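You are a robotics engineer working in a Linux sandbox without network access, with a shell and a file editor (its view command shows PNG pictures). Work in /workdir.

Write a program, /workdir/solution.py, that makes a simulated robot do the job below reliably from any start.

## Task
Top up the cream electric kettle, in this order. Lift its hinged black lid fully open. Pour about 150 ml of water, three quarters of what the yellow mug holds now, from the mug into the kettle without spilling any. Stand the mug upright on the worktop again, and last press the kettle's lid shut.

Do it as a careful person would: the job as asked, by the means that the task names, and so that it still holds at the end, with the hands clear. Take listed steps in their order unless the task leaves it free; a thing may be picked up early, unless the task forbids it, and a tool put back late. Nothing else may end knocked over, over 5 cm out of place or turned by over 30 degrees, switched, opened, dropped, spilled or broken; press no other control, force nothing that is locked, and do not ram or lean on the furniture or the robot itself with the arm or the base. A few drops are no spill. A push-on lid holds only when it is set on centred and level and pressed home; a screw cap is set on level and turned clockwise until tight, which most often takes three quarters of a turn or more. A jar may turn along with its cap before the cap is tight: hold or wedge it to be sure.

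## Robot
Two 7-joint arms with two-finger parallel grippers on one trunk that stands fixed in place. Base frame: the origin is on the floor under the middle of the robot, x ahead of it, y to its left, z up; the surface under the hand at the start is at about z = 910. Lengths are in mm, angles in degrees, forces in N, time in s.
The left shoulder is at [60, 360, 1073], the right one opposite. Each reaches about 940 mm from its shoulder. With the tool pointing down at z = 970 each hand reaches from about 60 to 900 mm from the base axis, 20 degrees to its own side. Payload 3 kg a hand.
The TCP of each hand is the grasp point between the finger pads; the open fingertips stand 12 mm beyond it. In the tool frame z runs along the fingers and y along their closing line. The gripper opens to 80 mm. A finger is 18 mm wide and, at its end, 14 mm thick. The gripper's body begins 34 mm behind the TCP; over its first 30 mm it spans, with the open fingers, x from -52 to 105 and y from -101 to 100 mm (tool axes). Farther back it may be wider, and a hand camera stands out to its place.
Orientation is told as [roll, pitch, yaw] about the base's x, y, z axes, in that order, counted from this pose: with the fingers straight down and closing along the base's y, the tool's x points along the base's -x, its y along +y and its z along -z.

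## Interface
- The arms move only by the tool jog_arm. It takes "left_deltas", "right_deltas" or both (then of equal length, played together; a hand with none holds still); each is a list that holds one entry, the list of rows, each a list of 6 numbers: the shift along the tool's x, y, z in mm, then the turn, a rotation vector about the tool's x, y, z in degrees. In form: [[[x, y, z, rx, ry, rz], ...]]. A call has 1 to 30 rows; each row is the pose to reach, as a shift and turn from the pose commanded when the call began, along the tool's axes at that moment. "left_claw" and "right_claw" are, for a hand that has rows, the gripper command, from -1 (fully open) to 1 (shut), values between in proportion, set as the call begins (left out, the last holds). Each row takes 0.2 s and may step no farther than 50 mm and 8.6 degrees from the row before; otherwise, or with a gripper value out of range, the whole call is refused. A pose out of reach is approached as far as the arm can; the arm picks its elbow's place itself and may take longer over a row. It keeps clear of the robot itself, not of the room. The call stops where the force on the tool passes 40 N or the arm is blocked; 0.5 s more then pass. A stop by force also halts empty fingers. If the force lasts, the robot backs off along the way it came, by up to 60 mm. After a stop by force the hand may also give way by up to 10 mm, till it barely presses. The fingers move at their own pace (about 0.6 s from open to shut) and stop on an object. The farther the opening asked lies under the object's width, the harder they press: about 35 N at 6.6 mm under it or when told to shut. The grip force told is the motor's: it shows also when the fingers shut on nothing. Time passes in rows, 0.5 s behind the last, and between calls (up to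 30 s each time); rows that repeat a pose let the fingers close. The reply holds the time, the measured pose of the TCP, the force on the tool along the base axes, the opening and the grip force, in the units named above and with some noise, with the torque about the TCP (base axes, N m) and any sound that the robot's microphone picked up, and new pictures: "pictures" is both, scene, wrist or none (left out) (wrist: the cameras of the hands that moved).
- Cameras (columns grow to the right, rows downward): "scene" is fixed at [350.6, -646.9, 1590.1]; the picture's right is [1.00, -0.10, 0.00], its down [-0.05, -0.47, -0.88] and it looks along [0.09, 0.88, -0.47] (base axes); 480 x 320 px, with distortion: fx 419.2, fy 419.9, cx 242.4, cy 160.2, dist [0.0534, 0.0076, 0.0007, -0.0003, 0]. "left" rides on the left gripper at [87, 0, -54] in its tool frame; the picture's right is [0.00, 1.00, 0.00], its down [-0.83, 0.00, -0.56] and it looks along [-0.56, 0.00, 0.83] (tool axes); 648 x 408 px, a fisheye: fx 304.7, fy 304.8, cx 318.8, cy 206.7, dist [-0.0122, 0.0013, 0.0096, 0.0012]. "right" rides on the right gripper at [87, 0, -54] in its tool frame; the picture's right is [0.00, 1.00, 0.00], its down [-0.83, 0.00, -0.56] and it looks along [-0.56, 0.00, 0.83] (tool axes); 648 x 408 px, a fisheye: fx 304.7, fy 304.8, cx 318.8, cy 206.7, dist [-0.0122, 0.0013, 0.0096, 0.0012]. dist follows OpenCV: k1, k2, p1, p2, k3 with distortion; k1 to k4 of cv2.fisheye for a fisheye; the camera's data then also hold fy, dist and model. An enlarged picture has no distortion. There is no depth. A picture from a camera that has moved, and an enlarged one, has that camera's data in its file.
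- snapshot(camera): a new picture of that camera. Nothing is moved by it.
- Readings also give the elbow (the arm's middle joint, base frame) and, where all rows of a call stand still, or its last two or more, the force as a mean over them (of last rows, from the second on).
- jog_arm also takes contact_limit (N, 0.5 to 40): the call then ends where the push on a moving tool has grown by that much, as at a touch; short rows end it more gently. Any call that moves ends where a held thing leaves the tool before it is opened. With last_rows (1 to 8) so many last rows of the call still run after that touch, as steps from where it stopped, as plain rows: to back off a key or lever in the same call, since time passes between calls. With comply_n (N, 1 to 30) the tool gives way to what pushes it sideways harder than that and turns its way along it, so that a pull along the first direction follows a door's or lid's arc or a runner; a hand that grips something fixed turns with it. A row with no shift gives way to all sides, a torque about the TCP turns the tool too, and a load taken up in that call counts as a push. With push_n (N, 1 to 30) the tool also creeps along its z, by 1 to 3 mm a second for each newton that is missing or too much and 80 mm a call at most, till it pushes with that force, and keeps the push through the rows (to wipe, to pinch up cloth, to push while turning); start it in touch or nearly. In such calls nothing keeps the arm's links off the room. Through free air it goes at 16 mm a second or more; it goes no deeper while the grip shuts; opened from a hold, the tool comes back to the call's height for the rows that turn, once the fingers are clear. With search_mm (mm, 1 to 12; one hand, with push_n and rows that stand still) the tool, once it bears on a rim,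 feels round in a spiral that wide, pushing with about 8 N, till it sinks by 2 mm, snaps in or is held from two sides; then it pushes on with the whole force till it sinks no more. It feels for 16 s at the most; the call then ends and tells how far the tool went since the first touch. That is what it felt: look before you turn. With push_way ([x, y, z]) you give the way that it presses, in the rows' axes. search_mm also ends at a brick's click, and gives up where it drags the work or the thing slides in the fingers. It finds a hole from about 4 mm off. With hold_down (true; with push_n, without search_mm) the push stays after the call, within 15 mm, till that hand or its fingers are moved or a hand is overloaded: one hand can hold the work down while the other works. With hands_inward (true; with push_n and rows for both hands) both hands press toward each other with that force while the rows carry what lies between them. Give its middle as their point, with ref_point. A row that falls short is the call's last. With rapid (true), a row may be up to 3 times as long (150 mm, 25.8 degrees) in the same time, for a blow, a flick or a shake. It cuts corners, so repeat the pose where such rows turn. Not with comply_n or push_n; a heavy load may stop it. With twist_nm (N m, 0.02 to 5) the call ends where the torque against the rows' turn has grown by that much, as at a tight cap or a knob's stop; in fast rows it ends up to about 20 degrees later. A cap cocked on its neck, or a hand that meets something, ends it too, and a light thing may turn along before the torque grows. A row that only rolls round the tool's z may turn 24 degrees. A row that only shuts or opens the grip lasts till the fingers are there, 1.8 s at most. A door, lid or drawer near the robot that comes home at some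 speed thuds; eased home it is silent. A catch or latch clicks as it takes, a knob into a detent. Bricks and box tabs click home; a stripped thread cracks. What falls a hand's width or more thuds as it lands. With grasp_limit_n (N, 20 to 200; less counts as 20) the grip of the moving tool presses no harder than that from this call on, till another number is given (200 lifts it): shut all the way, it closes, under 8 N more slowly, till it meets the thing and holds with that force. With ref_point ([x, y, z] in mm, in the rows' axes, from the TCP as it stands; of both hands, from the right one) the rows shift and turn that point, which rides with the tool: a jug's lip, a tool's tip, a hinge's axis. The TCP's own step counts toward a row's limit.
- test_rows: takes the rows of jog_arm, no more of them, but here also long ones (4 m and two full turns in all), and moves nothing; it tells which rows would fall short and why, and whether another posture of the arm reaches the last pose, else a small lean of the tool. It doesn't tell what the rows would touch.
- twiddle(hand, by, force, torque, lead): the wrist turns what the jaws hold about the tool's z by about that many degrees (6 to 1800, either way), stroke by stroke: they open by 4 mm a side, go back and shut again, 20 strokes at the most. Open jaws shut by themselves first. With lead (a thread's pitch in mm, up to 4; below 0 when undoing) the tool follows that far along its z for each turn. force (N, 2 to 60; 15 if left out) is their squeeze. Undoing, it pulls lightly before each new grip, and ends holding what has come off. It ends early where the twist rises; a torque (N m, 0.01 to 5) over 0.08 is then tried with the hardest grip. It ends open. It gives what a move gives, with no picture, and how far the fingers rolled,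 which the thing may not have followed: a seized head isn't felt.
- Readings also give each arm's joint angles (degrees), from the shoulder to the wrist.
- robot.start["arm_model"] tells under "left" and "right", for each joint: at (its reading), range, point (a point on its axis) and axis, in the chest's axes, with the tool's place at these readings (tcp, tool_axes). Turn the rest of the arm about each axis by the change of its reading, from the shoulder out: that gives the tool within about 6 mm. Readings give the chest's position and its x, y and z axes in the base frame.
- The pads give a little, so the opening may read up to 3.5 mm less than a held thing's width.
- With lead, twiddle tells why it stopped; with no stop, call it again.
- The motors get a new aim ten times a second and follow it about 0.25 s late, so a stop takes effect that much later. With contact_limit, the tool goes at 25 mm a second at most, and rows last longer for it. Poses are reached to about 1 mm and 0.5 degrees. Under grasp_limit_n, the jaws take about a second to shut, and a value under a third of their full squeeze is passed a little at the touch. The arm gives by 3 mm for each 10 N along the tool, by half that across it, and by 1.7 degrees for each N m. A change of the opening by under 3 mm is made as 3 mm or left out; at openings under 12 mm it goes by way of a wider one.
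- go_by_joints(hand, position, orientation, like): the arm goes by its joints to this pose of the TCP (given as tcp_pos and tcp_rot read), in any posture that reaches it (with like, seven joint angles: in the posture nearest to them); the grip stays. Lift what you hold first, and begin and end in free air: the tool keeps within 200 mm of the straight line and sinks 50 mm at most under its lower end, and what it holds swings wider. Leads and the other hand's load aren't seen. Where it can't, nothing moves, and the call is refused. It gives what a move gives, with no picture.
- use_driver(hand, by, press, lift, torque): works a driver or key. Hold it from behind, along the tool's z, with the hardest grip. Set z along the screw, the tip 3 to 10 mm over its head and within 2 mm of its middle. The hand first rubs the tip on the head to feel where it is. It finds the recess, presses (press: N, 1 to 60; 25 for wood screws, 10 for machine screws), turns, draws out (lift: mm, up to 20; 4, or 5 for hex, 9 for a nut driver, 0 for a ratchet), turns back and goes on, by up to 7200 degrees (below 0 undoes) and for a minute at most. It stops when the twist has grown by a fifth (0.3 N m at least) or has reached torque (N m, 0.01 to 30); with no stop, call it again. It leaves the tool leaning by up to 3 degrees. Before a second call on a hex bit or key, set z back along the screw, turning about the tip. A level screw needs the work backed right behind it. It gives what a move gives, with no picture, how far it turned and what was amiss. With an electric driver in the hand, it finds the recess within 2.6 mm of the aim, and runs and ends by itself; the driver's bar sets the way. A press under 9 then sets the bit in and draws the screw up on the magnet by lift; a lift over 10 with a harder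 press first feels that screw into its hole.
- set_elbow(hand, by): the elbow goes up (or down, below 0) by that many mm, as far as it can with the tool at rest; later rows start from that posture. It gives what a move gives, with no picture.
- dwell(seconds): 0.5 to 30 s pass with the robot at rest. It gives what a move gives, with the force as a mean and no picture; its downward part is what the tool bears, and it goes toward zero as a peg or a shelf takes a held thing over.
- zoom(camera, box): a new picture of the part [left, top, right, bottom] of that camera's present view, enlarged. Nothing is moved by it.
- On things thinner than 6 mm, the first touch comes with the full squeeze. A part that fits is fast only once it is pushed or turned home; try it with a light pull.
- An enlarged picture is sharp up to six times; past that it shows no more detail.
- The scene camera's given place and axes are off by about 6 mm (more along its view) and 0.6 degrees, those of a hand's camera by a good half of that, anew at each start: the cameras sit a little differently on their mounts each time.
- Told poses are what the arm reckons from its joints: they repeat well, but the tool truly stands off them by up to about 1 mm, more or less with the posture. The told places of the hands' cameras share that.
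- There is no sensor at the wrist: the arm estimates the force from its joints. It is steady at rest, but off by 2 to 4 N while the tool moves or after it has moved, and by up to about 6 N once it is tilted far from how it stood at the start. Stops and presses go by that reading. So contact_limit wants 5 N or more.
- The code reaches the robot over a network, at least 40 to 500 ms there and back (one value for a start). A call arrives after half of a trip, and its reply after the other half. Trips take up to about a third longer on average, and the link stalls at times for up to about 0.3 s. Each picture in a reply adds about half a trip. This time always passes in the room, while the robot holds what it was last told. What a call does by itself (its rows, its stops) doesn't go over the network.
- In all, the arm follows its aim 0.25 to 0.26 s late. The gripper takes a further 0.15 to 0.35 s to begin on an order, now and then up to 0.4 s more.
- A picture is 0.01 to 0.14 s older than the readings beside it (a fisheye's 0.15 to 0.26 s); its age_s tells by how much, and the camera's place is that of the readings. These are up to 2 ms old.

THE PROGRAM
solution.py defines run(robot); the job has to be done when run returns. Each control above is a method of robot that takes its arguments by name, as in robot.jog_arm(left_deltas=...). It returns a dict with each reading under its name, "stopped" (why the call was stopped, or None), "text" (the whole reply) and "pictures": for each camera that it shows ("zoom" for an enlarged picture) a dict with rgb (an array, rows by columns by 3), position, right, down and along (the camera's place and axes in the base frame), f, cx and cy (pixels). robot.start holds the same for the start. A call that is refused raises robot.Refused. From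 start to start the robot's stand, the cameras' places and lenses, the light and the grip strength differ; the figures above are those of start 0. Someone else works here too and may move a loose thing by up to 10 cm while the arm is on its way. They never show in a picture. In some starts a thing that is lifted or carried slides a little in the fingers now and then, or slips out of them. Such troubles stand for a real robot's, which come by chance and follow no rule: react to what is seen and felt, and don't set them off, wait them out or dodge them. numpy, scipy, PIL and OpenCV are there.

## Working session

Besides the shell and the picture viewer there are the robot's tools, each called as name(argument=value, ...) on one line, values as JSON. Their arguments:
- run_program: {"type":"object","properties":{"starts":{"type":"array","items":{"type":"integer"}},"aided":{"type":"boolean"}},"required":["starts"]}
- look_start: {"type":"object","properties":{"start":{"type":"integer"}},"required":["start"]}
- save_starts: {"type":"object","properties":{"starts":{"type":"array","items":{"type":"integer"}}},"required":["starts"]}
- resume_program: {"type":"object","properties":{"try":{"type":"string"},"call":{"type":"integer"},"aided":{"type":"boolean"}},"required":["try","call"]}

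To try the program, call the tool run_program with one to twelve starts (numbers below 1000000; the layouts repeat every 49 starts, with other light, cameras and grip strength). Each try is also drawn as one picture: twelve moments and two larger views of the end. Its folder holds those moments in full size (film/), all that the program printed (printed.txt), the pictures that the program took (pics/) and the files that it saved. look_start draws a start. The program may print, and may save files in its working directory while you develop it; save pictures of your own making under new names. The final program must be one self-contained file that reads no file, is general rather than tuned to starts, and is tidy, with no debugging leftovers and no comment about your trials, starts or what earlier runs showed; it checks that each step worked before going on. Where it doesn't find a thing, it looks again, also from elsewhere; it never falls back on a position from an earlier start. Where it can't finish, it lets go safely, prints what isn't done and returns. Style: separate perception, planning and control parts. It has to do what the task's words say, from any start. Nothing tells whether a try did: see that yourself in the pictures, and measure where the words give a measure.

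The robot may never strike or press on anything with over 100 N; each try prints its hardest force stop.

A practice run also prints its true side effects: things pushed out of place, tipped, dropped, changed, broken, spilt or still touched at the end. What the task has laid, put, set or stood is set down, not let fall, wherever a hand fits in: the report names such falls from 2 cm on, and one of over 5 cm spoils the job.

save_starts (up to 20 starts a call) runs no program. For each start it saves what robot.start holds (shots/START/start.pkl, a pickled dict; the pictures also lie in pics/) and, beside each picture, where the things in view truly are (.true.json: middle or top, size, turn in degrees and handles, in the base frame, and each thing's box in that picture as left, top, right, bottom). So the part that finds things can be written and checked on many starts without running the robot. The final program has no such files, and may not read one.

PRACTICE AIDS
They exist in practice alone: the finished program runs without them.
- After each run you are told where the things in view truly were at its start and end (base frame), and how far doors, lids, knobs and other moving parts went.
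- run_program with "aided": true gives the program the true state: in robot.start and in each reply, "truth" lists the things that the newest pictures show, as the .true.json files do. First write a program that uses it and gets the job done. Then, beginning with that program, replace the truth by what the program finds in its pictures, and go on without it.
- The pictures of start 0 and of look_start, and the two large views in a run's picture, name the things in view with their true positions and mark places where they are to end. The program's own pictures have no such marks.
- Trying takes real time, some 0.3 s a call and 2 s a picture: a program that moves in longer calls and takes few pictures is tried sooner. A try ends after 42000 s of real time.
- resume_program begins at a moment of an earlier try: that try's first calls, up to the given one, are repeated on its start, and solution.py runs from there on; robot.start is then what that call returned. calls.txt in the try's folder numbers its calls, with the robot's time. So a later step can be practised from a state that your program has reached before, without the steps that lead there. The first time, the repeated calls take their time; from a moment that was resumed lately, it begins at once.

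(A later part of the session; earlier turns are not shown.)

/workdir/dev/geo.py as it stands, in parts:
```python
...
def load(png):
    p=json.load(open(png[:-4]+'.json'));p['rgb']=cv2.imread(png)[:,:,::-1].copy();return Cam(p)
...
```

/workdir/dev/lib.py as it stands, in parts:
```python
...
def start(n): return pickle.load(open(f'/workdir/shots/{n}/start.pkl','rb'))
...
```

```bash
cd /workdir; sed -n '/^#31 /,$p' runs/011_start4/log.txt | sed -e "s/{'pictures': 'wrist'}//" | cut -c1-190 | grep -v camera_mount | head -90
```

```text
#31 t=75.0 [6] right p=[436.2, 81.0, 1087.2] r=[155.0, 89.5, -28.6] F=[-1.1, -0.8, -6.1] w=77.7 g=36.3 q=[54, 5, 14, 133, -105, 79, -41]  
      TRUE mug {'centre': [451.0, 64.0, 1076.0], 'yaw': -60.0, 'tilt': 0}
      > measure_held_mug  Pose([ 440.4   80.4 1123.6], [ 0.3 -0.  -3.6]) 0.07s
      > kettle_in_place  True 0.00s
#32 t=77.6 [9] right p=[467.4, -58.3, 1225.0] r=[134.4, 89.3, -45.3] F=[-1.1, 1.5, -5.7] w=77.1 g=34.2 q=[45, -27, 3, 146, -113, 54, -53]  
      TRUE mug {'centre': [484.0, -73.0, 1213.0], 'yaw': -54.0, 'tilt': 0}
      > measure_held_mug  Pose([ 471.9  -58.4 1260.8], [0.  0.3 0.3]) 0.07s
#33 t=79.5 [go_by_joints] right p=[467.6, -58.6, 1225.4] r=[131.8, 89.2, -47.8] F=[-0.2, 0.6, -4.8] w=77.1 g=33.7 q=[80, -31, -26, 148, -119, 68, -59]  
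      TRUE mug {'centre': [484.0, -74.0, 1214.0], 'yaw': -54.0, 'tilt': 0}
#34 t=81.3 [go_by_joints] right p=[467.8, -58.9, 1225.4] r=[133.0, 89.0, -46.7] F=[-0.1, 0.0, -4.3] w=77.1 g=34.3 q=[112, -49, -51, 150, -130, 88, -71]  
      TRUE mug {'centre': [484.0, -74.0, 1214.0], 'yaw': -54.0, 'tilt': 1}
#35 t=83.3 [7] right p=[608.5, -121.7, 1189.6] r=[131.1, 89.1, -48.2] F=[-1.6, 0.7, -6.1] w=77.1 g=33.8 q=[110, -48, -71, 139, -147, 70, -68]  
      TRUE mug {'centre': [625.0, -137.0, 1178.0], 'yaw': -53.0, 'tilt': 1}
      > measure_held_mug  Pose([ 612.9 -121.7 1225.5], [-0.1  0.2  0.7]) 0.07s
#36 t=86.3 [10] right p=[650.5, -119.1, 1188.0] r=[31.1, 60.5, -119.0] F=[-0.4, -0.7, -5.3] w=77.1 g=33.9 q=[110, -40, -83, 121, -110, 18, -121]  
      TRUE mug {'centre': [669.0, -130.0, 1175.0], 'yaw': -25.0, 'tilt': 30}
      > measure_held_mug  Pose([ 663.3 -102.1 1217.1], [-21.2  21.5  29. ]) 0.08s
      > tilt_leaving  76.4 0.00s
#37 t=92.3 [26] right p=[650.0, -118.9, 1188.2] r=[30.9, 60.3, -119.1] F=[-0.2, 0.7, -4.3] w=77.1 g=33.0 q=[109, -34, -84, 120, -109, 14, -118]  
      TRUE kettle lid {'centre': [670.0, -35.0, 1182.0], 'now': 81.9}
      TRUE mug {'centre': [668.0, -130.0, 1175.0], 'yaw': -25.0, 'tilt': 30}
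#38 t=95.0 [10] right p=[607.8, -122.4, 1190.2] r=[132.3, 89.4, -47.3] F=[-0.7, -0.5, -3.8] w=77.1 g=33.5 q=[108, -43, -70, 139, -145, 68, -65]  
      TRUE mug {'centre': [624.0, -137.0, 1178.0], 'yaw': -53.0, 'tilt': 0}
#39 t=95.8 [1] right p=[607.9, -122.0, 1190.2] r=[128.0, 89.3, -51.4] F=[-0.6, -0.4, -4.0] w=77.1 g=33.6 q=[108, -43, -70, 139, -145, 67, -65]  
      > measure_held_mug  Pose([ 612.4 -122.1 1226.1], [0.1 0.3 0.6]) 0.07s
      > water_volume  55.2 0.02s
#40 t=98.1 [7] right p=[467.1, -59.0, 1225.4] r=[139.3, 89.0, -40.1] F=[-0.1, 0.2, -4.5] w=77.1 g=33.7 q=[108, -45, -48, 150, -128, 84, -69]  
      TRUE mug {'centre': [483.0, -74.0, 1214.0], 'yaw': -53.0, 'tilt': 1}
      > measure_held_mug  Pose([ 471.5  -59.  1261.2], [ 0.1 -0.   0.6]) 0.07s
#41 t=100.0 [go_by_joints] right p=[467.2, -59.4, 1225.8] r=[131.6, 89.1, -47.9] F=[-1.5, 0.9, -3.6] w=77.1 g=33.5 q=[74, -30, -21, 147, -118, 65, -58]  
#42 t=101.8 [go_by_joints] right p=[467.5, -59.6, 1225.8] r=[136.9, 89.3, -42.6] F=[-1.4, 0.1, -4.8] w=77.1 g=33.6 q=[43, -27, 5, 146, -113, 53, -53]  
      TRUE mug {'centre': [484.0, -74.0, 1214.0], 'yaw': -53.0, 'tilt': 0}
#43 t=104.2 [9] right p=[436.4, 80.8, 1087.0] r=[141.0, 88.9, -42.7] F=[-0.2, -0.3, -4.3] w=77.1 g=33.6 q=[50, 6, 18, 133, -106, 80, -42]  
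      TRUE mug {'centre': [451.0, 64.0, 1076.0], 'yaw': -58.0, 'tilt': 1}
      > measure_held_mug  Pose([ 440.7   80.4 1122.9], [-0.2 -0.1 -3.7]) 0.06s
#44 t=106.0 [5] right p=[436.7, 80.0, 987.3] r=[142.6, 88.8, -41.1] F=[-0.1, 1.3, -3.7] w=77.1 g=33.2 q=[51, 19, 18, 132, -109, 86, -31]  
      TRUE mug {'centre': [452.0, 64.0, 976.0], 'yaw': -58.0, 'tilt': 1}
      > measure_held_mug  Pose([ 440.9   79.6 1023.1], [-0.1 -0.2 -3.7]) 0.08s
#45 t=108.2 [5] right p=[437.2, 80.1, 968.0] r=[148.4, 88.9, -35.4] F=[-0.2, 0.9, -0.6] w=77.1 g=33.1 q=[51, 22, 18, 131, -110, 87, -30] {'contact_limit': 7.0} STOP stopped in row 5 (right h
       ["stopped in row 5 (right hand): the force on the tool changed by as much as was asked; the commanded pose now lies on the row's line, as far along as the tool got"]
      TRUE mug {'centre': [452.0, 64.0, 956.0], 'yaw': -58.0, 'tilt': 0}
#46 t=109.8 [5] right p=[437.1, 80.1, 968.0] r=[148.3, 88.9, -35.4] F=[-0.8, 0.9, -0.1] w=80.0 g=0.0 q=[51, 22, 18, 131, -110, 87, -30] {'right_claw': -1.0} 
#47 t=111.3 [4] right p=[406.7, 82.0, 967.6] r=[148.5, 89.0, -35.2] F=[-0.6, 0.6, -0.4] w=80.0 g=0.1 q=[53, 21, 20, 133, -107, 90, -29]  
#48 t=112.9 [4] right p=[361.9, 84.7, 987.3] r=[149.4, 88.9, -34.4] F=[-1.1, 0.6, 0.3] w=80.0 g=0.1 q=[56, 17, 23, 135, -101, 92, -30]  
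#49 t=114.8 [6] right p=[396.8, 84.3, 1084.1] r=[0.5, 54.8, 176.3] F=[0.0, 1.6, -2.2] w=80.0 g=0.0 q=[45, -4, 19, 131, -68, 53, -68] {'right_claw': -1.0} 
#50 t=115.6 [1] right p=[396.6, 84.4, 1083.7] r=[0.5, 54.9, 176.2] F=[-0.1, 1.4, -2.1] w=80.0 g=0.0 q=[45, -4, 19, 131, -69, 53, -68]  
      > find_mug  [ 444.    80.  1002.5] 0.22s
      > measure_mug  [ 443.2   79.9 1002.5] 0.02s
      > handle_azimuth  -60.0 0.00s
      > water_volume  60.7 0.02s
#51 t=118.4 [8] right p=[515.9, -28.9, 1236.9] r=[-0.5, 50.0, 175.3] F=[-0.9, 1.5, -0.6] w=80.0 g=0.1 q=[39, -17, 4, 125, -50, 45, -104]  
#52 t=119.7 [3] right p=[546.7, -87.9, 1256.3] r=[-0.1, 47.7, -180.0] F=[-0.2, 1.1, -0.7] w=80.0 g=0.1 q=[38, -20, -5, 127, -44, 38, -120] {'right_claw': -1.0} 
#53 t=120.6 [1] right p=[546.8, -88.0, 1256.2] r=[0.0, 47.8, 179.9] F=[0.1, 0.8, -0.6] w=80.0 g=0.0 q=[38, -20, -4, 127, -44, 39, -120]  
      > measure_kettle  Pose([ 671.8  -87.4 1122. ], [0.  0.  0.4]) 0.38s
      > lid_angle  81.0 0.01s
#54 t=122.4 [3] right p=[516.3, -28.7, 1237.4] r=[0.2, 50.1, 175.5] F=[0.2, 0.5, -1.5] w=44.1 g=0.1 q=[38, -16, 4, 125, -51, 45, -104] {'right_claw': -0.1} 
#55 t=125.9 [14] right p=[617.5, 30.5, 1219.3] r=[77.2, 0.1, -129.0] F=[0.0, 1.5, -0.1] w=44.1 g=0.2 q=[44, 19, 10, 90, -80, 89, -160]  
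#56 t=129.3 [14] right p=[671.1, -12.7, 1203.7] r=[77.2, 0.2, -128.9] F=[-1.0, 2.1, -0.8] w=44.1 g=0.1 q=[39, 20, 7, 91, -82, 81, -160] {'contact_limit': 10.0} 
#57 t=132.1 [5] right p=[671.2, -12.6, 1202.2] r=[77.3, -0.1, -129.0] F=[-1.8, 1.8, -3.5] w=22.9 g=36.2 q=[39, 20, 7, 91, -82, 82, -160] {'right_claw': 1.0} 
      TRUE kettle lid {'centre': [670.0, -35.0, 1182.0], 'now': 81.0}
#58 t=136.6 [19] right p=[672.0, -96.9, 1160.6] r=[10.3, 48.8, -161.7] F=[1.3, 0.1, 0.5] w=22.9 g=35.5 q=[20, 2, 1, 119, -50, 17, -129]  
      TRUE kettle lid {'centre': [672.0, -84.0, 1133.0], 'now': 8.0}
      TRUE kettle {'centre': [672.0, -57.0, 1024.0], 'yaw': 90.0, 'tilt': 0}
#59 t=138.4 [6] right p=[671.8, -101.3, 1150.1] r=[-6.1, 51.0, -174.3] F=[2.1, 2.1, 8.3] w=22.9 g=36.7 q=[19, 3, 0, 122, -45, 6, -127] {'contact_limit': 20.0} 
       ['heard: click']
      TRUE kettle lid {'centre': [672.0, -85.0, 1125.0], 'now': -0.0}
#60 t=142.0 [5] right p=[671.8, -101.3, 1148.9] r=[-6.2, 51.0, -174.4] F=[-0.1, 1.5, -0.3] w=43.8 g=0.1 q=[19, 3, 0, 122, -46, 6, -126] {'right_claw': -0.1} 
#61 t=143.6 [5] right p=[619.1, -114.4, 1187.0] r=[-6.4, 50.6, -174.5] F=[0.6, 0.1, -1.6] w=43.8 g=0.0 q=[21, -9, 0, 131, -36, 9, -134]  
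#62 t=145.2 [4] right p=[546.9, -87.2, 1257.0] r=[-0.1, 48.0, -179.8] F=[-0.6, 1.0, -1.2] w=79.8 g=0.1 q=[22, -20, 9, 128, -37, 35, -124] {'right_claw': -1.0} 
#63 t=146.0 [1] right p=[546.6, -87.5, 1257.0] r=[-0.1, 48.1, -179.9] F=[-0.4, 1.4, -1.4] w=79.8 g=0.0 q=[22, -20, 9, 128, -37, 35, -124]  
      > measure_kettle  Pose([ 673.2  -88.  1122. ], [0.  0.  1.3]) 0.36s
      > lid_angle  2.0 0.01s
```

View /workdir/runs/011_start4/film.png

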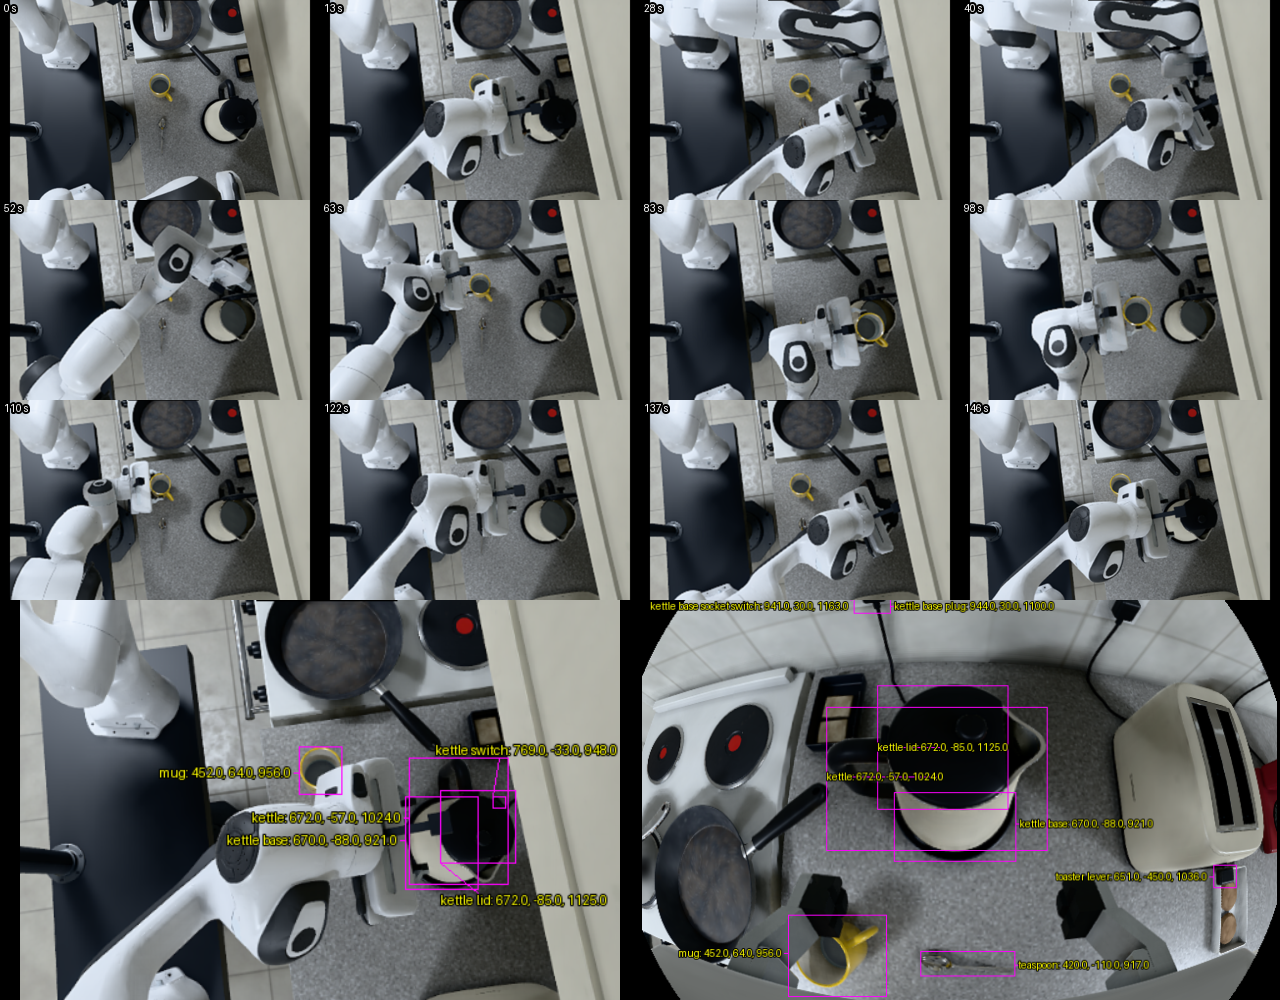

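```bash
cd /workdir; for n in 1 2 3 4; do echo $n $(grep -E "water_volume|tilt_leaving" runs/011_start$n/log.txt | awk '{print $3}'); done; python3 - <<'EOF'
import pickle,json,glob
s=pickle.load(open('shots/7/start.pkl','rb'));print([k for k in s]);print(s['text'][-600:])
for f in sorted(glob.glob('shots/7/pics/*.true.json'))[:3]:
    for t in json.load(open(f)):
        if isinstance(t,dict) and t.get('name')=='mug': print(t)
EOF
ls runs/011_start4 runs/011_start4/pics | grep -v json | tr '\n' ' '
```

```text
1 199.5 77.1 53.3 54.3
2 200.5 76.9 53.3 50.6
3 202.5 76.7 52.4 57.0
4 204.4 76.4 55.2 60.7
['stopped', 'text', 't', 'left_tcp_pos', 'left_tcp_rot', 'left_wrist_force', 'left_torque', 'left_grip_width', 'left_grip_force', 'left_joint angles', 'left_elbow', 'right_tcp_pos', 'right_tcp_rot', 'right_wrist_force', 'right_torque', 'right_grip_width', 'right_grip_force', 'right_joint angles', 'right_elbow', 'chest position', 'chest axes', 'pictures', 'arm_model']
t: [0.0, 0.0, 0.0]
left_wrist_force: [0.0, 0.0, 0.0]
left_torque: [0.0, 0.0, 0.0]
left_grip_width: 79.9
left_grip_force: 0.1
left_joint angles: [32.3, -21.4, 6.1, 79.9, 2.6, 121.4, 39.4]
left_elbow: [22.3, 373.9, 1397.0]
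right_tcp_pos: [414.3, -253.1, 1375.2]
right_tcp_rot: [-0.1, 0.1, 0.0]
right_wrist_force: [0.0, 0.0, 0.0]
right_torque: [0.0, 0.0, 0.0]
right_grip_width: 79.9
right_grip_force: 0.0
right_joint angles: [5.6, -25.9, 7.3, 99.0, 3.2, 106.8, 13.1]
right_elbow: [-5.1, -356.1, 1393.0]
chest position: [-0.1, -0.0, 1073.0]
chest axes: [[1.0, 0.0, 0.0], [0.0, 1.0, 0.0], [0.0, 0.0, 1.0]]
runs/011_start4: calls.txt film film.png log.txt pics printed.txt solution.py  runs/011_start4/pics: 000_left.png 000_right.png 000_scene.png 008_right.png 010_right.png 033_right.png 036_right.png 038_right.png 039_right.png 041_right.png 042_right.png 043_right.png 047_right.png 049_right.png 053_right.png 054_right.png 058_right.png 060_right.png 067_right.png 071_right.png 085_right.png 
```

run_program(starts=[5,6,7,8,9,10,11,12,13,14,15,16], aided=true)

```text
start 5: the program ran to its end; ended at 142 s after 63 calls; force stops 0; side effects: none; picture: runs/012_start5/film.png
truly, at the start (base frame, mm): kettle lid middle [619.0, -35.0, 1125.0], turned to -0.0 degrees (shut 0.0, open 82.0); mug middle [399.0, 114.0, 956.0], turned -60.0 degrees; kettle middle [620.0, -7.0, 1024.0], turned 90.0 degrees
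truly, at the end (base frame, mm): kettle lid middle [621.0, -34.0, 1125.0], turned to -0.0 degrees (shut 0.0, open 82.0); mug middle [403.0, 114.0, 956.0], turned -55.0 degrees; kettle middle [621.0, -6.0, 1024.0], turned 91.0 degrees; kettle base middle [620.0, -38.0, 921.0], turned 90.0 degrees; teaspoon middle [370.0, -60.0, 917.0], turned 80.0 degrees; kettle switch middle [717.0, 20.0, 948.0], turned to 0.0 degrees (shut 0.0, open 14.0); kettle base socket switch middle [891.0, 80.0, 1163.0], turned to 10.0 degrees (shut -10.0, open 10.0); kettle base plug middle [894.0, 80.0, 1100.0], turned -90.0 degrees; toaster lever middle [601.0, -400.0, 1036.0], slid to -0.0 (shut 0.0, open 76.0); frying pan middle [502.0, 331.0, 963.0], turned -60.0 degrees
truly, parts that move: kettle lid turns from 0 (shut) to 82 (open) degrees: -0 at the start, -0 to 81.8 on the way, -0 at the end; toaster lever slides from 0 (shut) to 76 (open) mm: -0 at the start, -0 to -0 on the way, -0 at the end; toaster browning dial turns from 0 (shut) to 250 (open) degrees: 100 at the start, 100 to 100 on the way, 100 at the end; kettle switch turns from 0 (shut) to 14 (open) degrees: 0 at the start, 0 to 0 on the way, 0 at the end; kettle base socket switch turns from -10 (shut) to 10 (open) degrees: 10 at the start, 10 to 10 on the way, 10 at the end; toaster socket switch turns from -10 (shut) to 10 (open) degrees: 10 at the start, 10 to 10 on the way, 10 at the end; toaster cancel button slides from 0 (shut) to 2 (open) mm: -0 at the start, -0 to -0 on the way, -0 at the end; cooker oven dial turns from 0 (shut) to 260 (open) degrees: 0 at the start, 0 to 0 on the way, 0 at the end
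Done: 147 ml of 200 ml poured.
WALL 1032

start 6: the program ran to its end; ended at 161 s after 63 calls; force stops 0; side effects: none; picture: runs/012_start6/film.png
truly, at the start (base frame, mm): kettle lid middle [719.0, -85.0, 1125.0], turned to -0.0 degrees (shut 0.0, open 82.0); mug middle [499.0, 64.0, 956.0], turned -60.0 degrees; kettle middle [720.0, -57.0, 1024.0], turned 90.0 degrees; cooker side unit worktop top [688.0, -1200.0, 910.0], turned -90.0 degrees; toaster lever middle [701.0, -450.0, 1036.0], slid to -0.0 (shut 0.0, open 76.0)
truly, at the end (base frame, mm): kettle lid middle [720.0, -84.0, 1125.0], turned to -0.0 degrees (shut 0.0, open 82.0); mug middle [501.0, 64.0, 956.0], turned -58.0 degrees; kettle middle [720.0, -56.0, 1024.0], turned 91.0 degrees; kettle base middle [720.0, -88.0, 921.0], turned 90.0 degrees; teaspoon middle [470.0, -110.0, 917.0], turned 80.0 degrees; kettle switch middle [817.0, -30.0, 948.0], turned to 0.0 degrees (shut 0.0, open 14.0); kettle base socket switch middle [991.0, 30.0, 1163.0], turned to 10.0 degrees (shut -10.0, open 10.0); kettle base plug middle [994.0, 30.0, 1100.0], turned -90.0 degrees; toaster lever middle [701.0, -450.0, 1036.0], slid to -0.0 (shut 0.0, open 76.0)
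truly, parts that move: kettle lid turns from 0 (shut) to 82 (open) degrees: -0 at the start, -0 to 81.8 on the way, -0 at the end; toaster lever slides from 0 (shut) to 76 (open) mm: -0 at the start, -0 to -0 on the way, -0 at the end; kettle switch turns from 0 (shut) to 14 (open) degrees: 0 at the start, 0 to 0 on the way, 0 at the end; kettle base socket switch turns from -10 (shut) to 10 (open) degrees: 10 at the start, 10 to 10 on the way, 10 at the end; toaster socket switch turns from -10 (shut) to 10 (open) degrees: 10 at the start, 10 to 10 on the way, 10 at the end; toaster cancel button slides from 0 (shut) to 2 (open) mm: -0 at the start, -0 to -0 on the way, -0 at the end; cooker oven dial turns from 0 (shut) to 260 (open) degrees: 0 at the start, 0 to 0 on the way, 0 at the end; cooker front right knob turns from 180 (shut) to 0 (open) degrees: 180 at the start, 180 to 180 on the way, 180 at the end
Done: 147 ml of 200 ml poured.
WALL 1134

start 7: the program ran to its end; ended at 146 s after 63 calls; force stops 0; side effects: none; picture: runs/012_start7/film.png
truly, at the start (base frame, mm): kettle lid middle [619.0, -85.0, 1125.0], turned to -0.0 degrees (shut 0.0, open 82.0); mug middle [399.0, 64.0, 956.0], turned -60.0 degrees; kettle middle [620.0, -57.0, 1024.0], turned 90.0 degrees; cooker side unit worktop top [588.0, -1200.0, 910.0], turned -90.0 degrees; toaster lever middle [601.0, -450.0, 1036.0], slid to -0.0 (shut 0.0, open 76.0)
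truly, at the end (base frame, mm): kettle lid middle [620.0, -85.0, 1125.0], turned to -0.0 degrees (shut 0.0, open 82.0); mug middle [401.0, 63.0, 956.0], turned -60.0 degrees; kettle middle [620.0, -57.0, 1024.0], turned 91.0 degrees; cooker side unit worktop top [588.0, -1200.0, 910.0], turned -90.0 degrees; kettle base middle [620.0, -88.0, 921.0], turned 90.0 degrees; teaspoon middle [370.0, -110.0, 917.0], turned 80.0 degrees; kettle switch middle [716.0, -31.0, 948.0], turned to 0.0 degrees (shut 0.0, open 14.0); kettle base socket switch middle [891.0, 30.0, 1163.0], turned to 10.0 degrees (shut -10.0, open 10.0); toaster lever middle [601.0, -450.0, 1036.0], slid to -0.0 (shut 0.0, open 76.0); kettle base plug middle [894.0, 30.0, 1100.0], turned -90.0 degrees; saucepan lid middle [458.0, 633.0, 1035.0], turned -60.0 degrees
truly, parts that move: kettle lid turns from 0 (shut) to 82 (open) degrees: -0 at the start, -0 to 82 on the way, -0 at the end; toaster lever slides from 0 (shut) to 76 (open) mm: -0 at the start, -0 to -0 on the way, -0 at the end; kettle switch turns from 0 (shut) to 14 (open) degrees: 0 at the start, 0 to 0 on the way, 0 at the end; kettle base socket switch turns from -10 (shut) to 10 (open) degrees: 10 at the start, 10 to 10 on the way, 10 at the end; toaster socket switch turns from -10 (shut) to 10 (open) degrees: 10 at the start, 10 to 10 on the way, 10 at the end; toaster cancel button slides from 0 (shut) to 2 (open) mm: -0 at the start, -0 to -0 on the way, -0 at the end; cooker oven dial turns from 0 (shut) to 260 (open) degrees: 0 at the start, 0 to 0 on the way, 0 at the end; cooker front right knob turns from 180 (shut) to 0 (open) degrees: 180 at the start, 180 to 180 on the way, 180 at the end
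Done: 145 ml of 200 ml poured.
WALL 1042

start 8: the program ran to its end; ended at 146 s after 63 calls; force stops 0; side effects: none; picture: runs/012_start8/film.png
truly, at the start (base frame, mm): kettle lid middle [669.0, -135.0, 1125.0], turned to -0.0 degrees (shut 0.0, open 82.0); mug middle [449.0, 14.0, 956.0], turned -60.0 degrees; kettle middle [670.0, -107.0, 1024.0], turned 90.0 degrees; cooker side unit worktop top [638.0, -1250.0, 910.0], turned -90.0 degrees
truly, at the end (base frame, mm): kettle lid middle [670.0, -134.0, 1125.0], turned to -0.0 degrees (shut 0.0, open 82.0); mug middle [451.0, 13.0, 956.0], turned -61.0 degrees; kettle middle [670.0, -106.0, 1024.0], turned 90.0 degrees; cooker side unit worktop top [638.0, -1250.0, 910.0], turned -90.0 degrees; kettle base middle [670.0, -138.0, 921.0], turned 90.0 degrees; teaspoon middle [420.0, -160.0, 917.0], turned 80.0 degrees; kettle switch middle [767.0, -81.0, 948.0], turned to 0.0 degrees (shut 0.0, open 14.0); kettle base socket switch middle [941.0, -20.0, 1163.0], turned to 10.0 degrees (shut -10.0, open 10.0); kettle base plug middle [944.0, -20.0, 1100.0], turned -90.0 degrees; toaster lever middle [651.0, -500.0, 1036.0], slid to -0.0 (shut 0.0, open 76.0); saucepan lid middle [508.0, 583.0, 1035.0], turned -60.0 degrees
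truly, parts that move: kettle lid turns from 0 (shut) to 82 (open) degrees: -0 at the start, -0 to 81.8 on the way, -0 at the end; kettle switch turns from 0 (shut) to 14 (open) degrees: 0 at the start, 0 to 0 on the way, 0 at the end; kettle base socket switch turns from -10 (shut) to 10 (open) degrees: 10 at the start, 10 to 10 on the way, 10 at the end; toaster lever slides from 0 (shut) to 76 (open) mm: -0 at the start, -0 to -0 on the way, -0 at the end; toaster socket switch turns from -10 (shut) to 10 (open) degrees: 10 at the start, 10 to 10 on the way, 10 at the end; toaster cancel button slides from 0 (shut) to 2 (open) mm: -0 at the start, -0 to -0 on the way, -0 at the end; cooker oven dial turns from 0 (shut) to 260 (open) degrees: 0 at the start, 0 to 0 on the way, 0 at the end; cooker front right knob turns from 180 (shut) to 0 (open) degrees: 180 at the start, 180 to 180 on the way, 180 at the end
solution.py:881: UserWarning: Gimbal lock detected. Setting third angle to zero since it is not possible to uniquely determine all angles.
  self.swing_elbow(ELBOW_OUT)
Done: 146 ml of 200 ml poured.
WALL 1089

start 9: the program ran to its end; ended at 139 s after 63 calls; force stops 0; side effects: none; picture: runs/012_start9/film.png
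truly, at the start (base frame, mm): kettle lid middle [669.0, -85.0, 1125.0], turned to -0.0 degrees (shut 0.0, open 82.0); mug middle [449.0, 64.0, 956.0], turned -60.0 degrees; kettle middle [670.0, -57.0, 1024.0], turned 90.0 degrees; cooker side unit worktop top [638.0, -1200.0, 910.0], turned -90.0 degrees; toaster lever middle [651.0, -450.0, 1036.0], slid to -0.0 (shut 0.0, open 76.0)
truly, at the end (base frame, mm): kettle lid middle [670.0, -84.0, 1125.0], turned to -0.0 degrees (shut 0.0, open 82.0); mug middle [452.0, 63.0, 956.0], turned -60.0 degrees; kettle middle [670.0, -56.0, 1024.0], turned 91.0 degrees; cooker side unit worktop top [638.0, -1200.0, 910.0], turned -90.0 degrees; teaspoon middle [420.0, -110.0, 917.0], turned 80.0 degrees; kettle base middle [670.0, -88.0, 921.0], turned 90.0 degrees; kettle switch middle [766.0, -30.0, 948.0], turned to 0.0 degrees (shut 0.0, open 14.0); kettle base socket switch middle [941.0, 30.0, 1163.0], turned to 10.0 degrees (shut -10.0, open 10.0); toaster lever middle [651.0, -450.0, 1036.0], slid to -0.0 (shut 0.0, open 76.0); kettle base plug middle [944.0, 30.0, 1100.0], turned -90.0 degrees
truly, parts that move: kettle lid turns from 0 (shut) to 82 (open) degrees: -0 at the start, -0 to 82 on the way, -0 at the end; toaster lever slides from 0 (shut) to 76 (open) mm: -0 at the start, -0 to -0 on the way, -0 at the end; kettle switch turns from 0 (shut) to 14 (open) degrees: 0 at the start, 0 to 0 on the way, 0 at the end; kettle base socket switch turns from -10 (shut) to 10 (open) degrees: 10 at the start, 10 to 10 on the way, 10 at the end; toaster socket switch turns from -10 (shut) to 10 (open) degrees: 10 at the start, 10 to 10 on the way, 10 at the end; toaster cancel button slides from 0 (shut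) to 2 (open) mm: -0 at the start, -0 to -0 on the way, -0 at the end; cooker oven dial turns from 0 (shut) to 260 (open) degrees: 0 at the start, 0 to 0 on the way, 0 at the end; cooker front right knob turns from 180 (shut) to 0 (open) degrees: 180 at the start, 180 to 180 on the way, 180 at the end
Done: 146 ml of 198 ml poured.
WALL 1169

start 10: the program ran to its end; ended at 168 s after 63 calls; force stops 0; side effects: none; picture: runs/012_start10/film.png
truly, at the start (base frame, mm): kettle lid middle [619.0, -35.0, 1125.0], turned to -0.0 degrees (shut 0.0, open 82.0); mug middle [399.0, 114.0, 956.0], turned -60.0 degrees; kettle middle [620.0, -7.0, 1024.0], turned 90.0 degrees; cooker side unit worktop top [588.0, -1150.0, 910.0], turned -90.0 degrees; toaster lever middle [601.0, -400.0, 1036.0], slid to -0.0 (shut 0.0, open 76.0)
truly, at the end (base frame, mm): kettle lid middle [620.0, -35.0, 1125.0], turned to -0.0 degrees (shut 0.0, open 82.0); mug middle [402.0, 116.0, 956.0], turned -55.0 degrees; kettle middle [620.0, -7.0, 1024.0], turned 91.0 degrees; kettle base middle [620.0, -38.0, 921.0], turned 90.0 degrees; teaspoon middle [370.0, -60.0, 917.0], turned 80.0 degrees; kettle switch middle [716.0, 19.0, 948.0], turned to 0.0 degrees (shut 0.0, open 14.0); kettle base socket switch middle [891.0, 80.0, 1163.0], turned to 10.0 degrees (shut -10.0, open 10.0); toaster lever middle [601.0, -400.0, 1036.0], slid to -0.0 (shut 0.0, open 76.0); kettle base plug middle [894.0, 80.0, 1100.0], turned -90.0 degrees; frying pan middle [502.0, 331.0, 963.0], turned -60.0 degrees
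truly, parts that move: kettle lid turns from 0 (shut) to 82 (open) degrees: -0 at the start, -0 to 81.9 on the way, -0 at the end; toaster lever slides from 0 (shut) to 76 (open) mm: -0 at the start, -0 to -0 on the way, -0 at the end; toaster browning dial turns from 0 (shut) to 250 (open) degrees: 100 at the start, 100 to 100 on the way, 100 at the end; kettle switch turns from 0 (shut) to 14 (open) degrees: 0 at the start, 0 to 0 on the way, 0 at the end; kettle base socket switch turns from -10 (shut) to 10 (open) degrees: 10 at the start, 10 to 10 on the way, 10 at the end; toaster socket switch turns from -10 (shut) to 10 (open) degrees: 10 at the start, 10 to 10 on the way, 10 at the end; toaster cancel button slides from 0 (shut) to 2 (open) mm: -0 at the start, -0 to -0 on the way, -0 at the end; cooker oven dial turns from 0 (shut) to 260 (open) degrees: 0 at the start, 0 to 0 on the way, 0 at the end
Done: 146 ml of 201 ml poured.
WALL 1193

start 11: the program ran to its end; ended at 138 s after 63 calls; force stops 0; side effects: none; picture: runs/012_start11/film.png
truly, at the start (base frame, mm): kettle lid middle [719.0, -85.0, 1125.0], turned to -0.0 degrees (shut 0.0, open 82.0); mug middle [499.0, 64.0, 956.0], turned -60.0 degrees; kettle middle [720.0, -57.0, 1024.0], turned 90.0 degrees; cooker side unit worktop top [688.0, -1200.0, 910.0], turned -90.0 degrees
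truly, at the end (base frame, mm): kettle lid middle [719.0, -82.0, 1125.0], turned to -0.0 degrees (shut 0.0, open 82.0); mug middle [501.0, 63.0, 956.0], turned -60.0 degrees; kettle middle [720.0, -54.0, 1024.0], turned 91.0 degrees; kettle base middle [720.0, -88.0, 921.0], turned 90.0 degrees; teaspoon middle [470.0, -110.0, 917.0], turned 80.0 degrees; kettle switch middle [816.0, -29.0, 948.0], turned to 0.0 degrees (shut 0.0, open 14.0); kettle base socket switch middle [991.0, 30.0, 1163.0], turned to 10.0 degrees (shut -10.0, open 10.0); kettle base plug middle [994.0, 30.0, 1100.0], turned -90.0 degrees; toaster lever middle [701.0, -450.0, 1036.0], slid to -0.0 (shut 0.0, open 76.0)
truly, parts that move: kettle lid turns from 0 (shut) to 82 (open) degrees: -0 at the start, -0 to 82 on the way, -0 at the end; kettle switch turns from 0 (shut) to 14 (open) degrees: 0 at the start, 0 to 0 on the way, 0 at the end; kettle base socket switch turns from -10 (shut) to 10 (open) degrees: 10 at the start, 10 to 10 on the way, 10 at the end; toaster lever slides from 0 (shut) to 76 (open) mm: -0 at the start, -0 to -0 on the way, -0 at the end; toaster socket switch turns from -10 (shut) to 10 (open) degrees: 10 at the start, 10 to 10 on the way, 10 at the end; cooker oven dial turns from 0 (shut) to 260 (open) degrees: 0 at the start, 0 to 0 on the way, 0 at the end; cooker front right knob turns from 180 (shut) to 0 (open) degrees: 180 at the start, 180 to 180 on the way, 180 at the end; cooker back right knob turns from 180 (shut) to 0 (open) degrees: 180 at the start, 180 to 180 on the way, 180 at the end
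Done: 149 ml of 200 ml poured.
WALL 1063

start 12: the program ran to its end; ended at 148 s after 63 calls; force stops 0; side effects: none; picture: runs/012_start12/film.png
truly, at the start (base frame, mm): kettle lid middle [619.0, -85.0, 1125.0], turned to -0.0 degrees (shut 0.0, open 82.0); mug middle [399.0, 64.0, 956.0], turned -60.0 degrees; kettle middle [620.0, -57.0, 1024.0], turned 90.0 degrees; cooker side unit worktop top [588.0, -1200.0, 910.0], turned -90.0 degrees; toaster lever middle [601.0, -450.0, 1036.0], slid to -0.0 (shut 0.0, open 76.0)
truly, at the end (base frame, mm): kettle lid middle [621.0, -85.0, 1125.0], turned to -0.0 degrees (shut 0.0, open 82.0); mug middle [401.0, 64.0, 956.0], turned -56.0 degrees; kettle middle [621.0, -57.0, 1024.0], turned 91.0 degrees; kettle base middle [620.0, -88.0, 921.0], turned 90.0 degrees; teaspoon middle [370.0, -110.0, 917.0], turned 80.0 degrees; kettle switch middle [717.0, -32.0, 948.0], turned to 0.0 degrees (shut 0.0, open 14.0); kettle base socket switch middle [891.0, 30.0, 1163.0], turned to 10.0 degrees (shut -10.0, open 10.0); kettle base plug middle [894.0, 30.0, 1100.0], turned -90.0 degrees; saucepan lid middle [458.0, 633.0, 1035.0], turned -60.0 degrees; toaster lever middle [601.0, -450.0, 1036.0], slid to -0.0 (shut 0.0, open 76.0); frying pan middle [502.0, 281.0, 963.0], turned -60.0 degrees
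truly, parts that move: kettle lid turns from 0 (shut) to 82 (open) degrees: -0 at the start, -0 to 82 on the way, -0 at the end; toaster lever slides from 0 (shut) to 76 (open) mm: -0 at the start, -0 to -0 on the way, -0 at the end; kettle switch turns from 0 (shut) to 14 (open) degrees: 0 at the start, 0 to 0 on the way, 0 at the end; kettle base socket switch turns from -10 (shut) to 10 (open) degrees: 10 at the start, 10 to 10 on the way, 10 at the end; toaster socket switch turns from -10 (shut) to 10 (open) degrees: 10 at the start, 10 to 10 on the way, 10 at the end; toaster cancel button slides from 0 (shut) to 2 (open) mm: -0 at the start, -0 to -0 on the way, -0 at the end; cooker oven dial turns from 0 (shut) to 260 (open) degrees: 0 at the start, 0 to 0 on the way, 0 at the end; cooker front right knob turns from 180 (shut) to 0 (open) degrees: 180 at the start, 180 to 180 on the way, 180 at the end
Done: 135 ml of 204 ml poured.
WALL 1067

start 13: the program ran to its end; ended at 155 s after 63 calls; force stops 0; side effects: none; picture: runs/012_start13/film.png
truly, at the start (base frame, mm): kettle lid middle [669.0, -135.0, 1125.0], turned to -0.0 degrees (shut 0.0, open 82.0); mug middle [449.0, 14.0, 956.0], turned -60.0 degrees; kettle middle [670.0, -107.0, 1024.0], turned 90.0 degrees; cooker side unit worktop top [638.0, -1250.0, 910.0], turned -90.0 degrees; cooker hood high fan button middle [486.0, 255.0, 1683.0], slid to -0.0 (shut 0.0, open 2.0); cooker hood low fan button middle [486.0, 290.0, 1683.0], slid to -0.0 (shut 0.0, open 2.0); cooker hood light button middle [486.0, 340.0, 1683.0], slid to -0.0 (shut 0.0, open 2.0); toaster lever middle [651.0, -500.0, 1036.0], slid to -0.0 (shut 0.0, open 76.0)
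truly, at the end (base frame, mm): kettle lid middle [669.0, -133.0, 1125.0], turned to -0.0 degrees (shut 0.0, open 82.0); mug middle [450.0, 12.0, 956.0], turned -60.0 degrees; kettle middle [669.0, -105.0, 1024.0], turned 90.0 degrees; cooker side unit worktop top [638.0, -1250.0, 910.0], turned -90.0 degrees; kettle base middle [670.0, -138.0, 921.0], turned 90.0 degrees; teaspoon middle [420.0, -160.0, 917.0], turned 80.0 degrees; kettle switch middle [766.0, -81.0, 948.0], turned to 0.0 degrees (shut 0.0, open 14.0); kettle base socket switch middle [941.0, -20.0, 1163.0], turned to 10.0 degrees (shut -10.0, open 10.0); cooker hood light button middle [486.0, 340.0, 1683.0], slid to -0.0 (shut 0.0, open 2.0); kettle base plug middle [944.0, -20.0, 1100.0], turned -90.0 degrees; toaster lever middle [651.0, -500.0, 1036.0], slid to -0.0 (shut 0.0, open 76.0); cooker hood low fan button middle [486.0, 290.0, 1683.0], slid to -0.0 (shut 0.0, open 2.0); saucepan lid middle [508.0, 583.0, 1035.0], turned -60.0 degrees; cooker hood high fan button middle [486.0, 255.0, 1683.0], slid to -0.0 (shut 0.0, open 2.0)
truly, parts that move: kettle lid turns from 0 (shut) to 82 (open) degrees: -0 at the start, -0 to 82 on the way, -0 at the end; cooker hood high fan button slides from 0 (shut) to 2 (open) mm: -0 at the start, -0 to -0 on the way, -0 at the end; cooker hood low fan button slides from 0 (shut) to 2 (open) mm: -0 at the start, -0 to -0 on the way, -0 at the end; cooker hood light button slides from 0 (shut) to 2 (open) mm: -0 at the start, -0 to -0 on the way, -0 at the end; toaster lever slides from 0 (shut) to 76 (open) mm: -0 at the start, -0 to -0 on the way, -0 at the end; kettle switch turns from 0 (shut) to 14 (open) degrees: 0 at the start, 0 to 0 on the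 way, 0 at the end; kettle base socket switch turns from -10 (shut) to 10 (open) degrees: 10 at the start, 10 to 10 on the way, 10 at the end; toaster socket switch turns from -10 (shut) to 10 (open) degrees: 10 at the start, 10 to 10 on the way, 10 at the end
Done: 146 ml of 200 ml poured.
WALL 1167

start 14: the program ran to its end; ended at 158 s after 63 calls; force stops 0; side effects: none; picture: runs/012_start14/film.png
truly, at the start (base frame, mm): kettle lid middle [669.0, -85.0, 1125.0], turned to -0.0 degrees (shut 0.0, open 82.0); mug middle [449.0, 64.0, 956.0], turned -60.0 degrees; kettle middle [670.0, -57.0, 1024.0], turned 90.0 degrees; cooker side unit worktop top [638.0, -1200.0, 910.0], turned -90.0 degrees
truly, at the end (base frame, mm): kettle lid middle [670.0, -86.0, 1125.0], turned to -0.0 degrees (shut 0.0, open 82.0); mug middle [451.0, 63.0, 956.0], turned -59.0 degrees; kettle middle [670.0, -58.0, 1024.0], turned 91.0 degrees; kettle base middle [670.0, -88.0, 921.0], turned 90.0 degrees; teaspoon middle [420.0, -110.0, 917.0], turned 80.0 degrees; kettle switch middle [766.0, -32.0, 948.0], turned to 0.0 degrees (shut 0.0, open 14.0); kettle base socket switch middle [941.0, 30.0, 1163.0], turned to 10.0 degrees (shut -10.0, open 10.0); toaster lever middle [651.0, -450.0, 1036.0], slid to -0.0 (shut 0.0, open 76.0); kettle base plug middle [944.0, 30.0, 1100.0], turned -90.0 degrees
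truly, parts that move: kettle lid turns from 0 (shut) to 82 (open) degrees: -0 at the start, -0 to 81.9 on the way, -0 at the end; kettle switch turns from 0 (shut) to 14 (open) degrees: 0 at the start, 0 to 0 on the way, 0 at the end; kettle base socket switch turns from -10 (shut) to 10 (open) degrees: 10 at the start, 10 to 10 on the way, 10 at the end; toaster lever slides from 0 (shut) to 76 (open) mm: -0 at the start, -0 to -0 on the way, -0 at the end; toaster socket switch turns from -10 (shut) to 10 (open) degrees: 10 at the start, 10 to 10 on the way, 10 at the end; toaster cancel button slides from 0 (shut) to 2 (open) mm: -0 at the start, -0 to -0 on the way, -0 at the end; cooker oven dial turns from 0 (shut) to 260 (open) degrees: 0 at the start, 0 to 0 on the way, 0 at the end; cooker front right knob turns from 180 (shut) to 0 (open) degrees: 180 at the start, 180 to 180 on the way, 180 at the end
Done: 148 ml of 198 ml poured.
WALL 1069

start 15: the program ran to its end; ended at 140 s after 63 calls; force stops 0; side effects: none; picture: runs/012_start15/film.png
truly, at the start (base frame, mm): kettle lid middle [619.0, -35.0, 1125.0], turned to -0.0 degrees (shut 0.0, open 82.0); mug middle [399.0, 114.0, 956.0], turned -60.0 degrees; kettle middle [620.0, -7.0, 1024.0], turned 90.0 degrees; cooker side unit worktop top [588.0, -1150.0, 910.0], turned -90.0 degrees
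truly, at the end (base frame, mm): kettle lid middle [619.0, -29.0, 1125.0], turned to -0.0 degrees (shut 0.0, open 82.0); mug middle [408.0, 117.0, 956.0], turned -54.0 degrees; kettle middle [618.0, -1.0, 1024.0], turned 91.0 degrees; cooker side unit worktop top [588.0, -1150.0, 910.0], turned -90.0 degrees; kettle base middle [620.0, -38.0, 921.0], turned 90.0 degrees; teaspoon middle [370.0, -60.0, 917.0], turned 80.0 degrees; kettle switch middle [714.0, 26.0, 948.0], turned to 0.0 degrees (shut 0.0, open 14.0); kettle base socket switch middle [891.0, 80.0, 1163.0], turned to 10.0 degrees (shut -10.0, open 10.0); kettle base plug middle [894.0, 80.0, 1100.0], turned -90.0 degrees; toaster lever middle [601.0, -400.0, 1036.0], slid to -0.0 (shut 0.0, open 76.0); frying pan middle [502.0, 331.0, 963.0], turned -60.0 degrees
truly, parts that move: kettle lid turns from 0 (shut) to 82 (open) degrees: -0 at the start, -0 to 81.9 on the way, -0 at the end; toaster lever slides from 0 (shut) to 76 (open) mm: -0 at the start, -0 to -0 on the way, -0 at the end; toaster browning dial turns from 0 (shut) to 250 (open) degrees: 100 at the start, 100 to 100 on the way, 100 at the end; kettle switch turns from 0 (shut) to 14 (open) degrees: 0 at the start, 0 to 0 on the way, 0 at the end; kettle base socket switch turns from -10 (shut) to 10 (open) degrees: 10 at the start, 10 to 10 on the way, 10 at the end; toaster socket switch turns from -10 (shut) to 10 (open) degrees: 10 at the start, 10 to 10 on the way, 10 at the end; toaster cancel button slides from 0 (shut) to 2 (open) mm: -0 at the start, -0 to -0 on the way, -0 at the end; cooker oven dial turns from 0 (shut) to 260 (open) degrees: 0 at the start, 0 to 0 on the way, 0 at the end
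Done: 146 ml of 206 ml poured.
WALL 1150

start 16: the program ran to its end; ended at 109 s after 47 calls; force stops 0; side effects: none; picture: runs/012_start16/film.png
truly, at the start (base frame, mm): kettle lid middle [719.0, -85.0, 1125.0], turned to -0.0 degrees (shut 0.0, open 82.0); mug middle [499.0, 64.0, 956.0], turned -60.0 degrees; kettle middle [720.0, -57.0, 1024.0], turned 90.0 degrees; cooker side unit worktop top [688.0, -1200.0, 910.0], turned -90.0 degrees; cooker hood high fan button middle [536.0, 305.0, 1683.0], slid to -0.0 (shut 0.0, open 2.0); cooker hood low fan button middle [536.0, 340.0, 1683.0], slid to -0.0 (shut 0.0, open 2.0)
truly, at the end (base frame, mm): kettle lid middle [719.0, -35.0, 1182.0], turned to 81.9 degrees (shut 0.0, open 82.0); mug middle [502.0, 63.0, 956.0], turned -60.0 degrees; kettle middle [720.0, -57.0, 1024.0], turned 91.0 degrees; cooker side unit worktop top [688.0, -1200.0, 910.0], turned -90.0 degrees; teaspoon middle [470.0, -110.0, 917.0], turned 80.0 degrees; cooker oven dial middle [390.0, 295.0, 857.0], turned to 0.0 degrees (shut 0.0, open 260.0); frying pan middle [602.0, 281.0, 963.0], turned -60.0 degrees; kettle base middle [720.0, -88.0, 921.0], turned 90.0 degrees; cooker front right knob middle [390.0, 399.0, 857.0], turned to 180.0 degrees (shut 180.0, open 0.0); kettle switch middle [816.0, -32.0, 948.0], turned to 0.0 degrees (shut 0.0, open 14.0); tea bag middle [843.0, 125.0, 918.0], turned -88.0 degrees; tea bag dish middle [880.0, 120.0, 925.0], turned -90.0 degrees; cooker back right knob middle [390.0, 503.0, 857.0], turned to 180.0 degrees (shut 180.0, open 0.0); tea bag middle [895.0, 124.0, 918.0], turned -93.0 degrees
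truly, parts that move: kettle lid turns from 0 (shut) to 82 (open) degrees: -0 at the start, -0 to 82 on the way, 81.9 at the end; cooker hood high fan button slides from 0 (shut) to 2 (open) mm: -0 at the start, -0 to -0 on the way, -0 at the end; cooker hood low fan button slides from 0 (shut) to 2 (open) mm: -0 at the start, -0 to -0 on the way, -0 at the end; kettle switch turns from 0 (shut) to 14 (open) degrees: 0 at the start, 0 to 0 on the way, 0 at the end; kettle base socket switch turns from -10 (shut) to 10 (open) degrees: 10 at the start, 10 to 10 on the way, 10 at the end; toaster lever slides from 0 (shut) to 76 (open) mm: -0 at the start, -0 to -0 on the way, -0 at the end; toaster socket switch turns from -10 (shut) to 10 (open) degrees: 10 at the start, 10 to 10 on the way, 10 at the end; cooker oven dial turns from 0 (shut) to 260 (open) degrees: 0 at the start, 0 to 0 on the way, 0 at the end
CRASH Failed("the right hand didn't get where it should: out of reach")
WALL 1038
```

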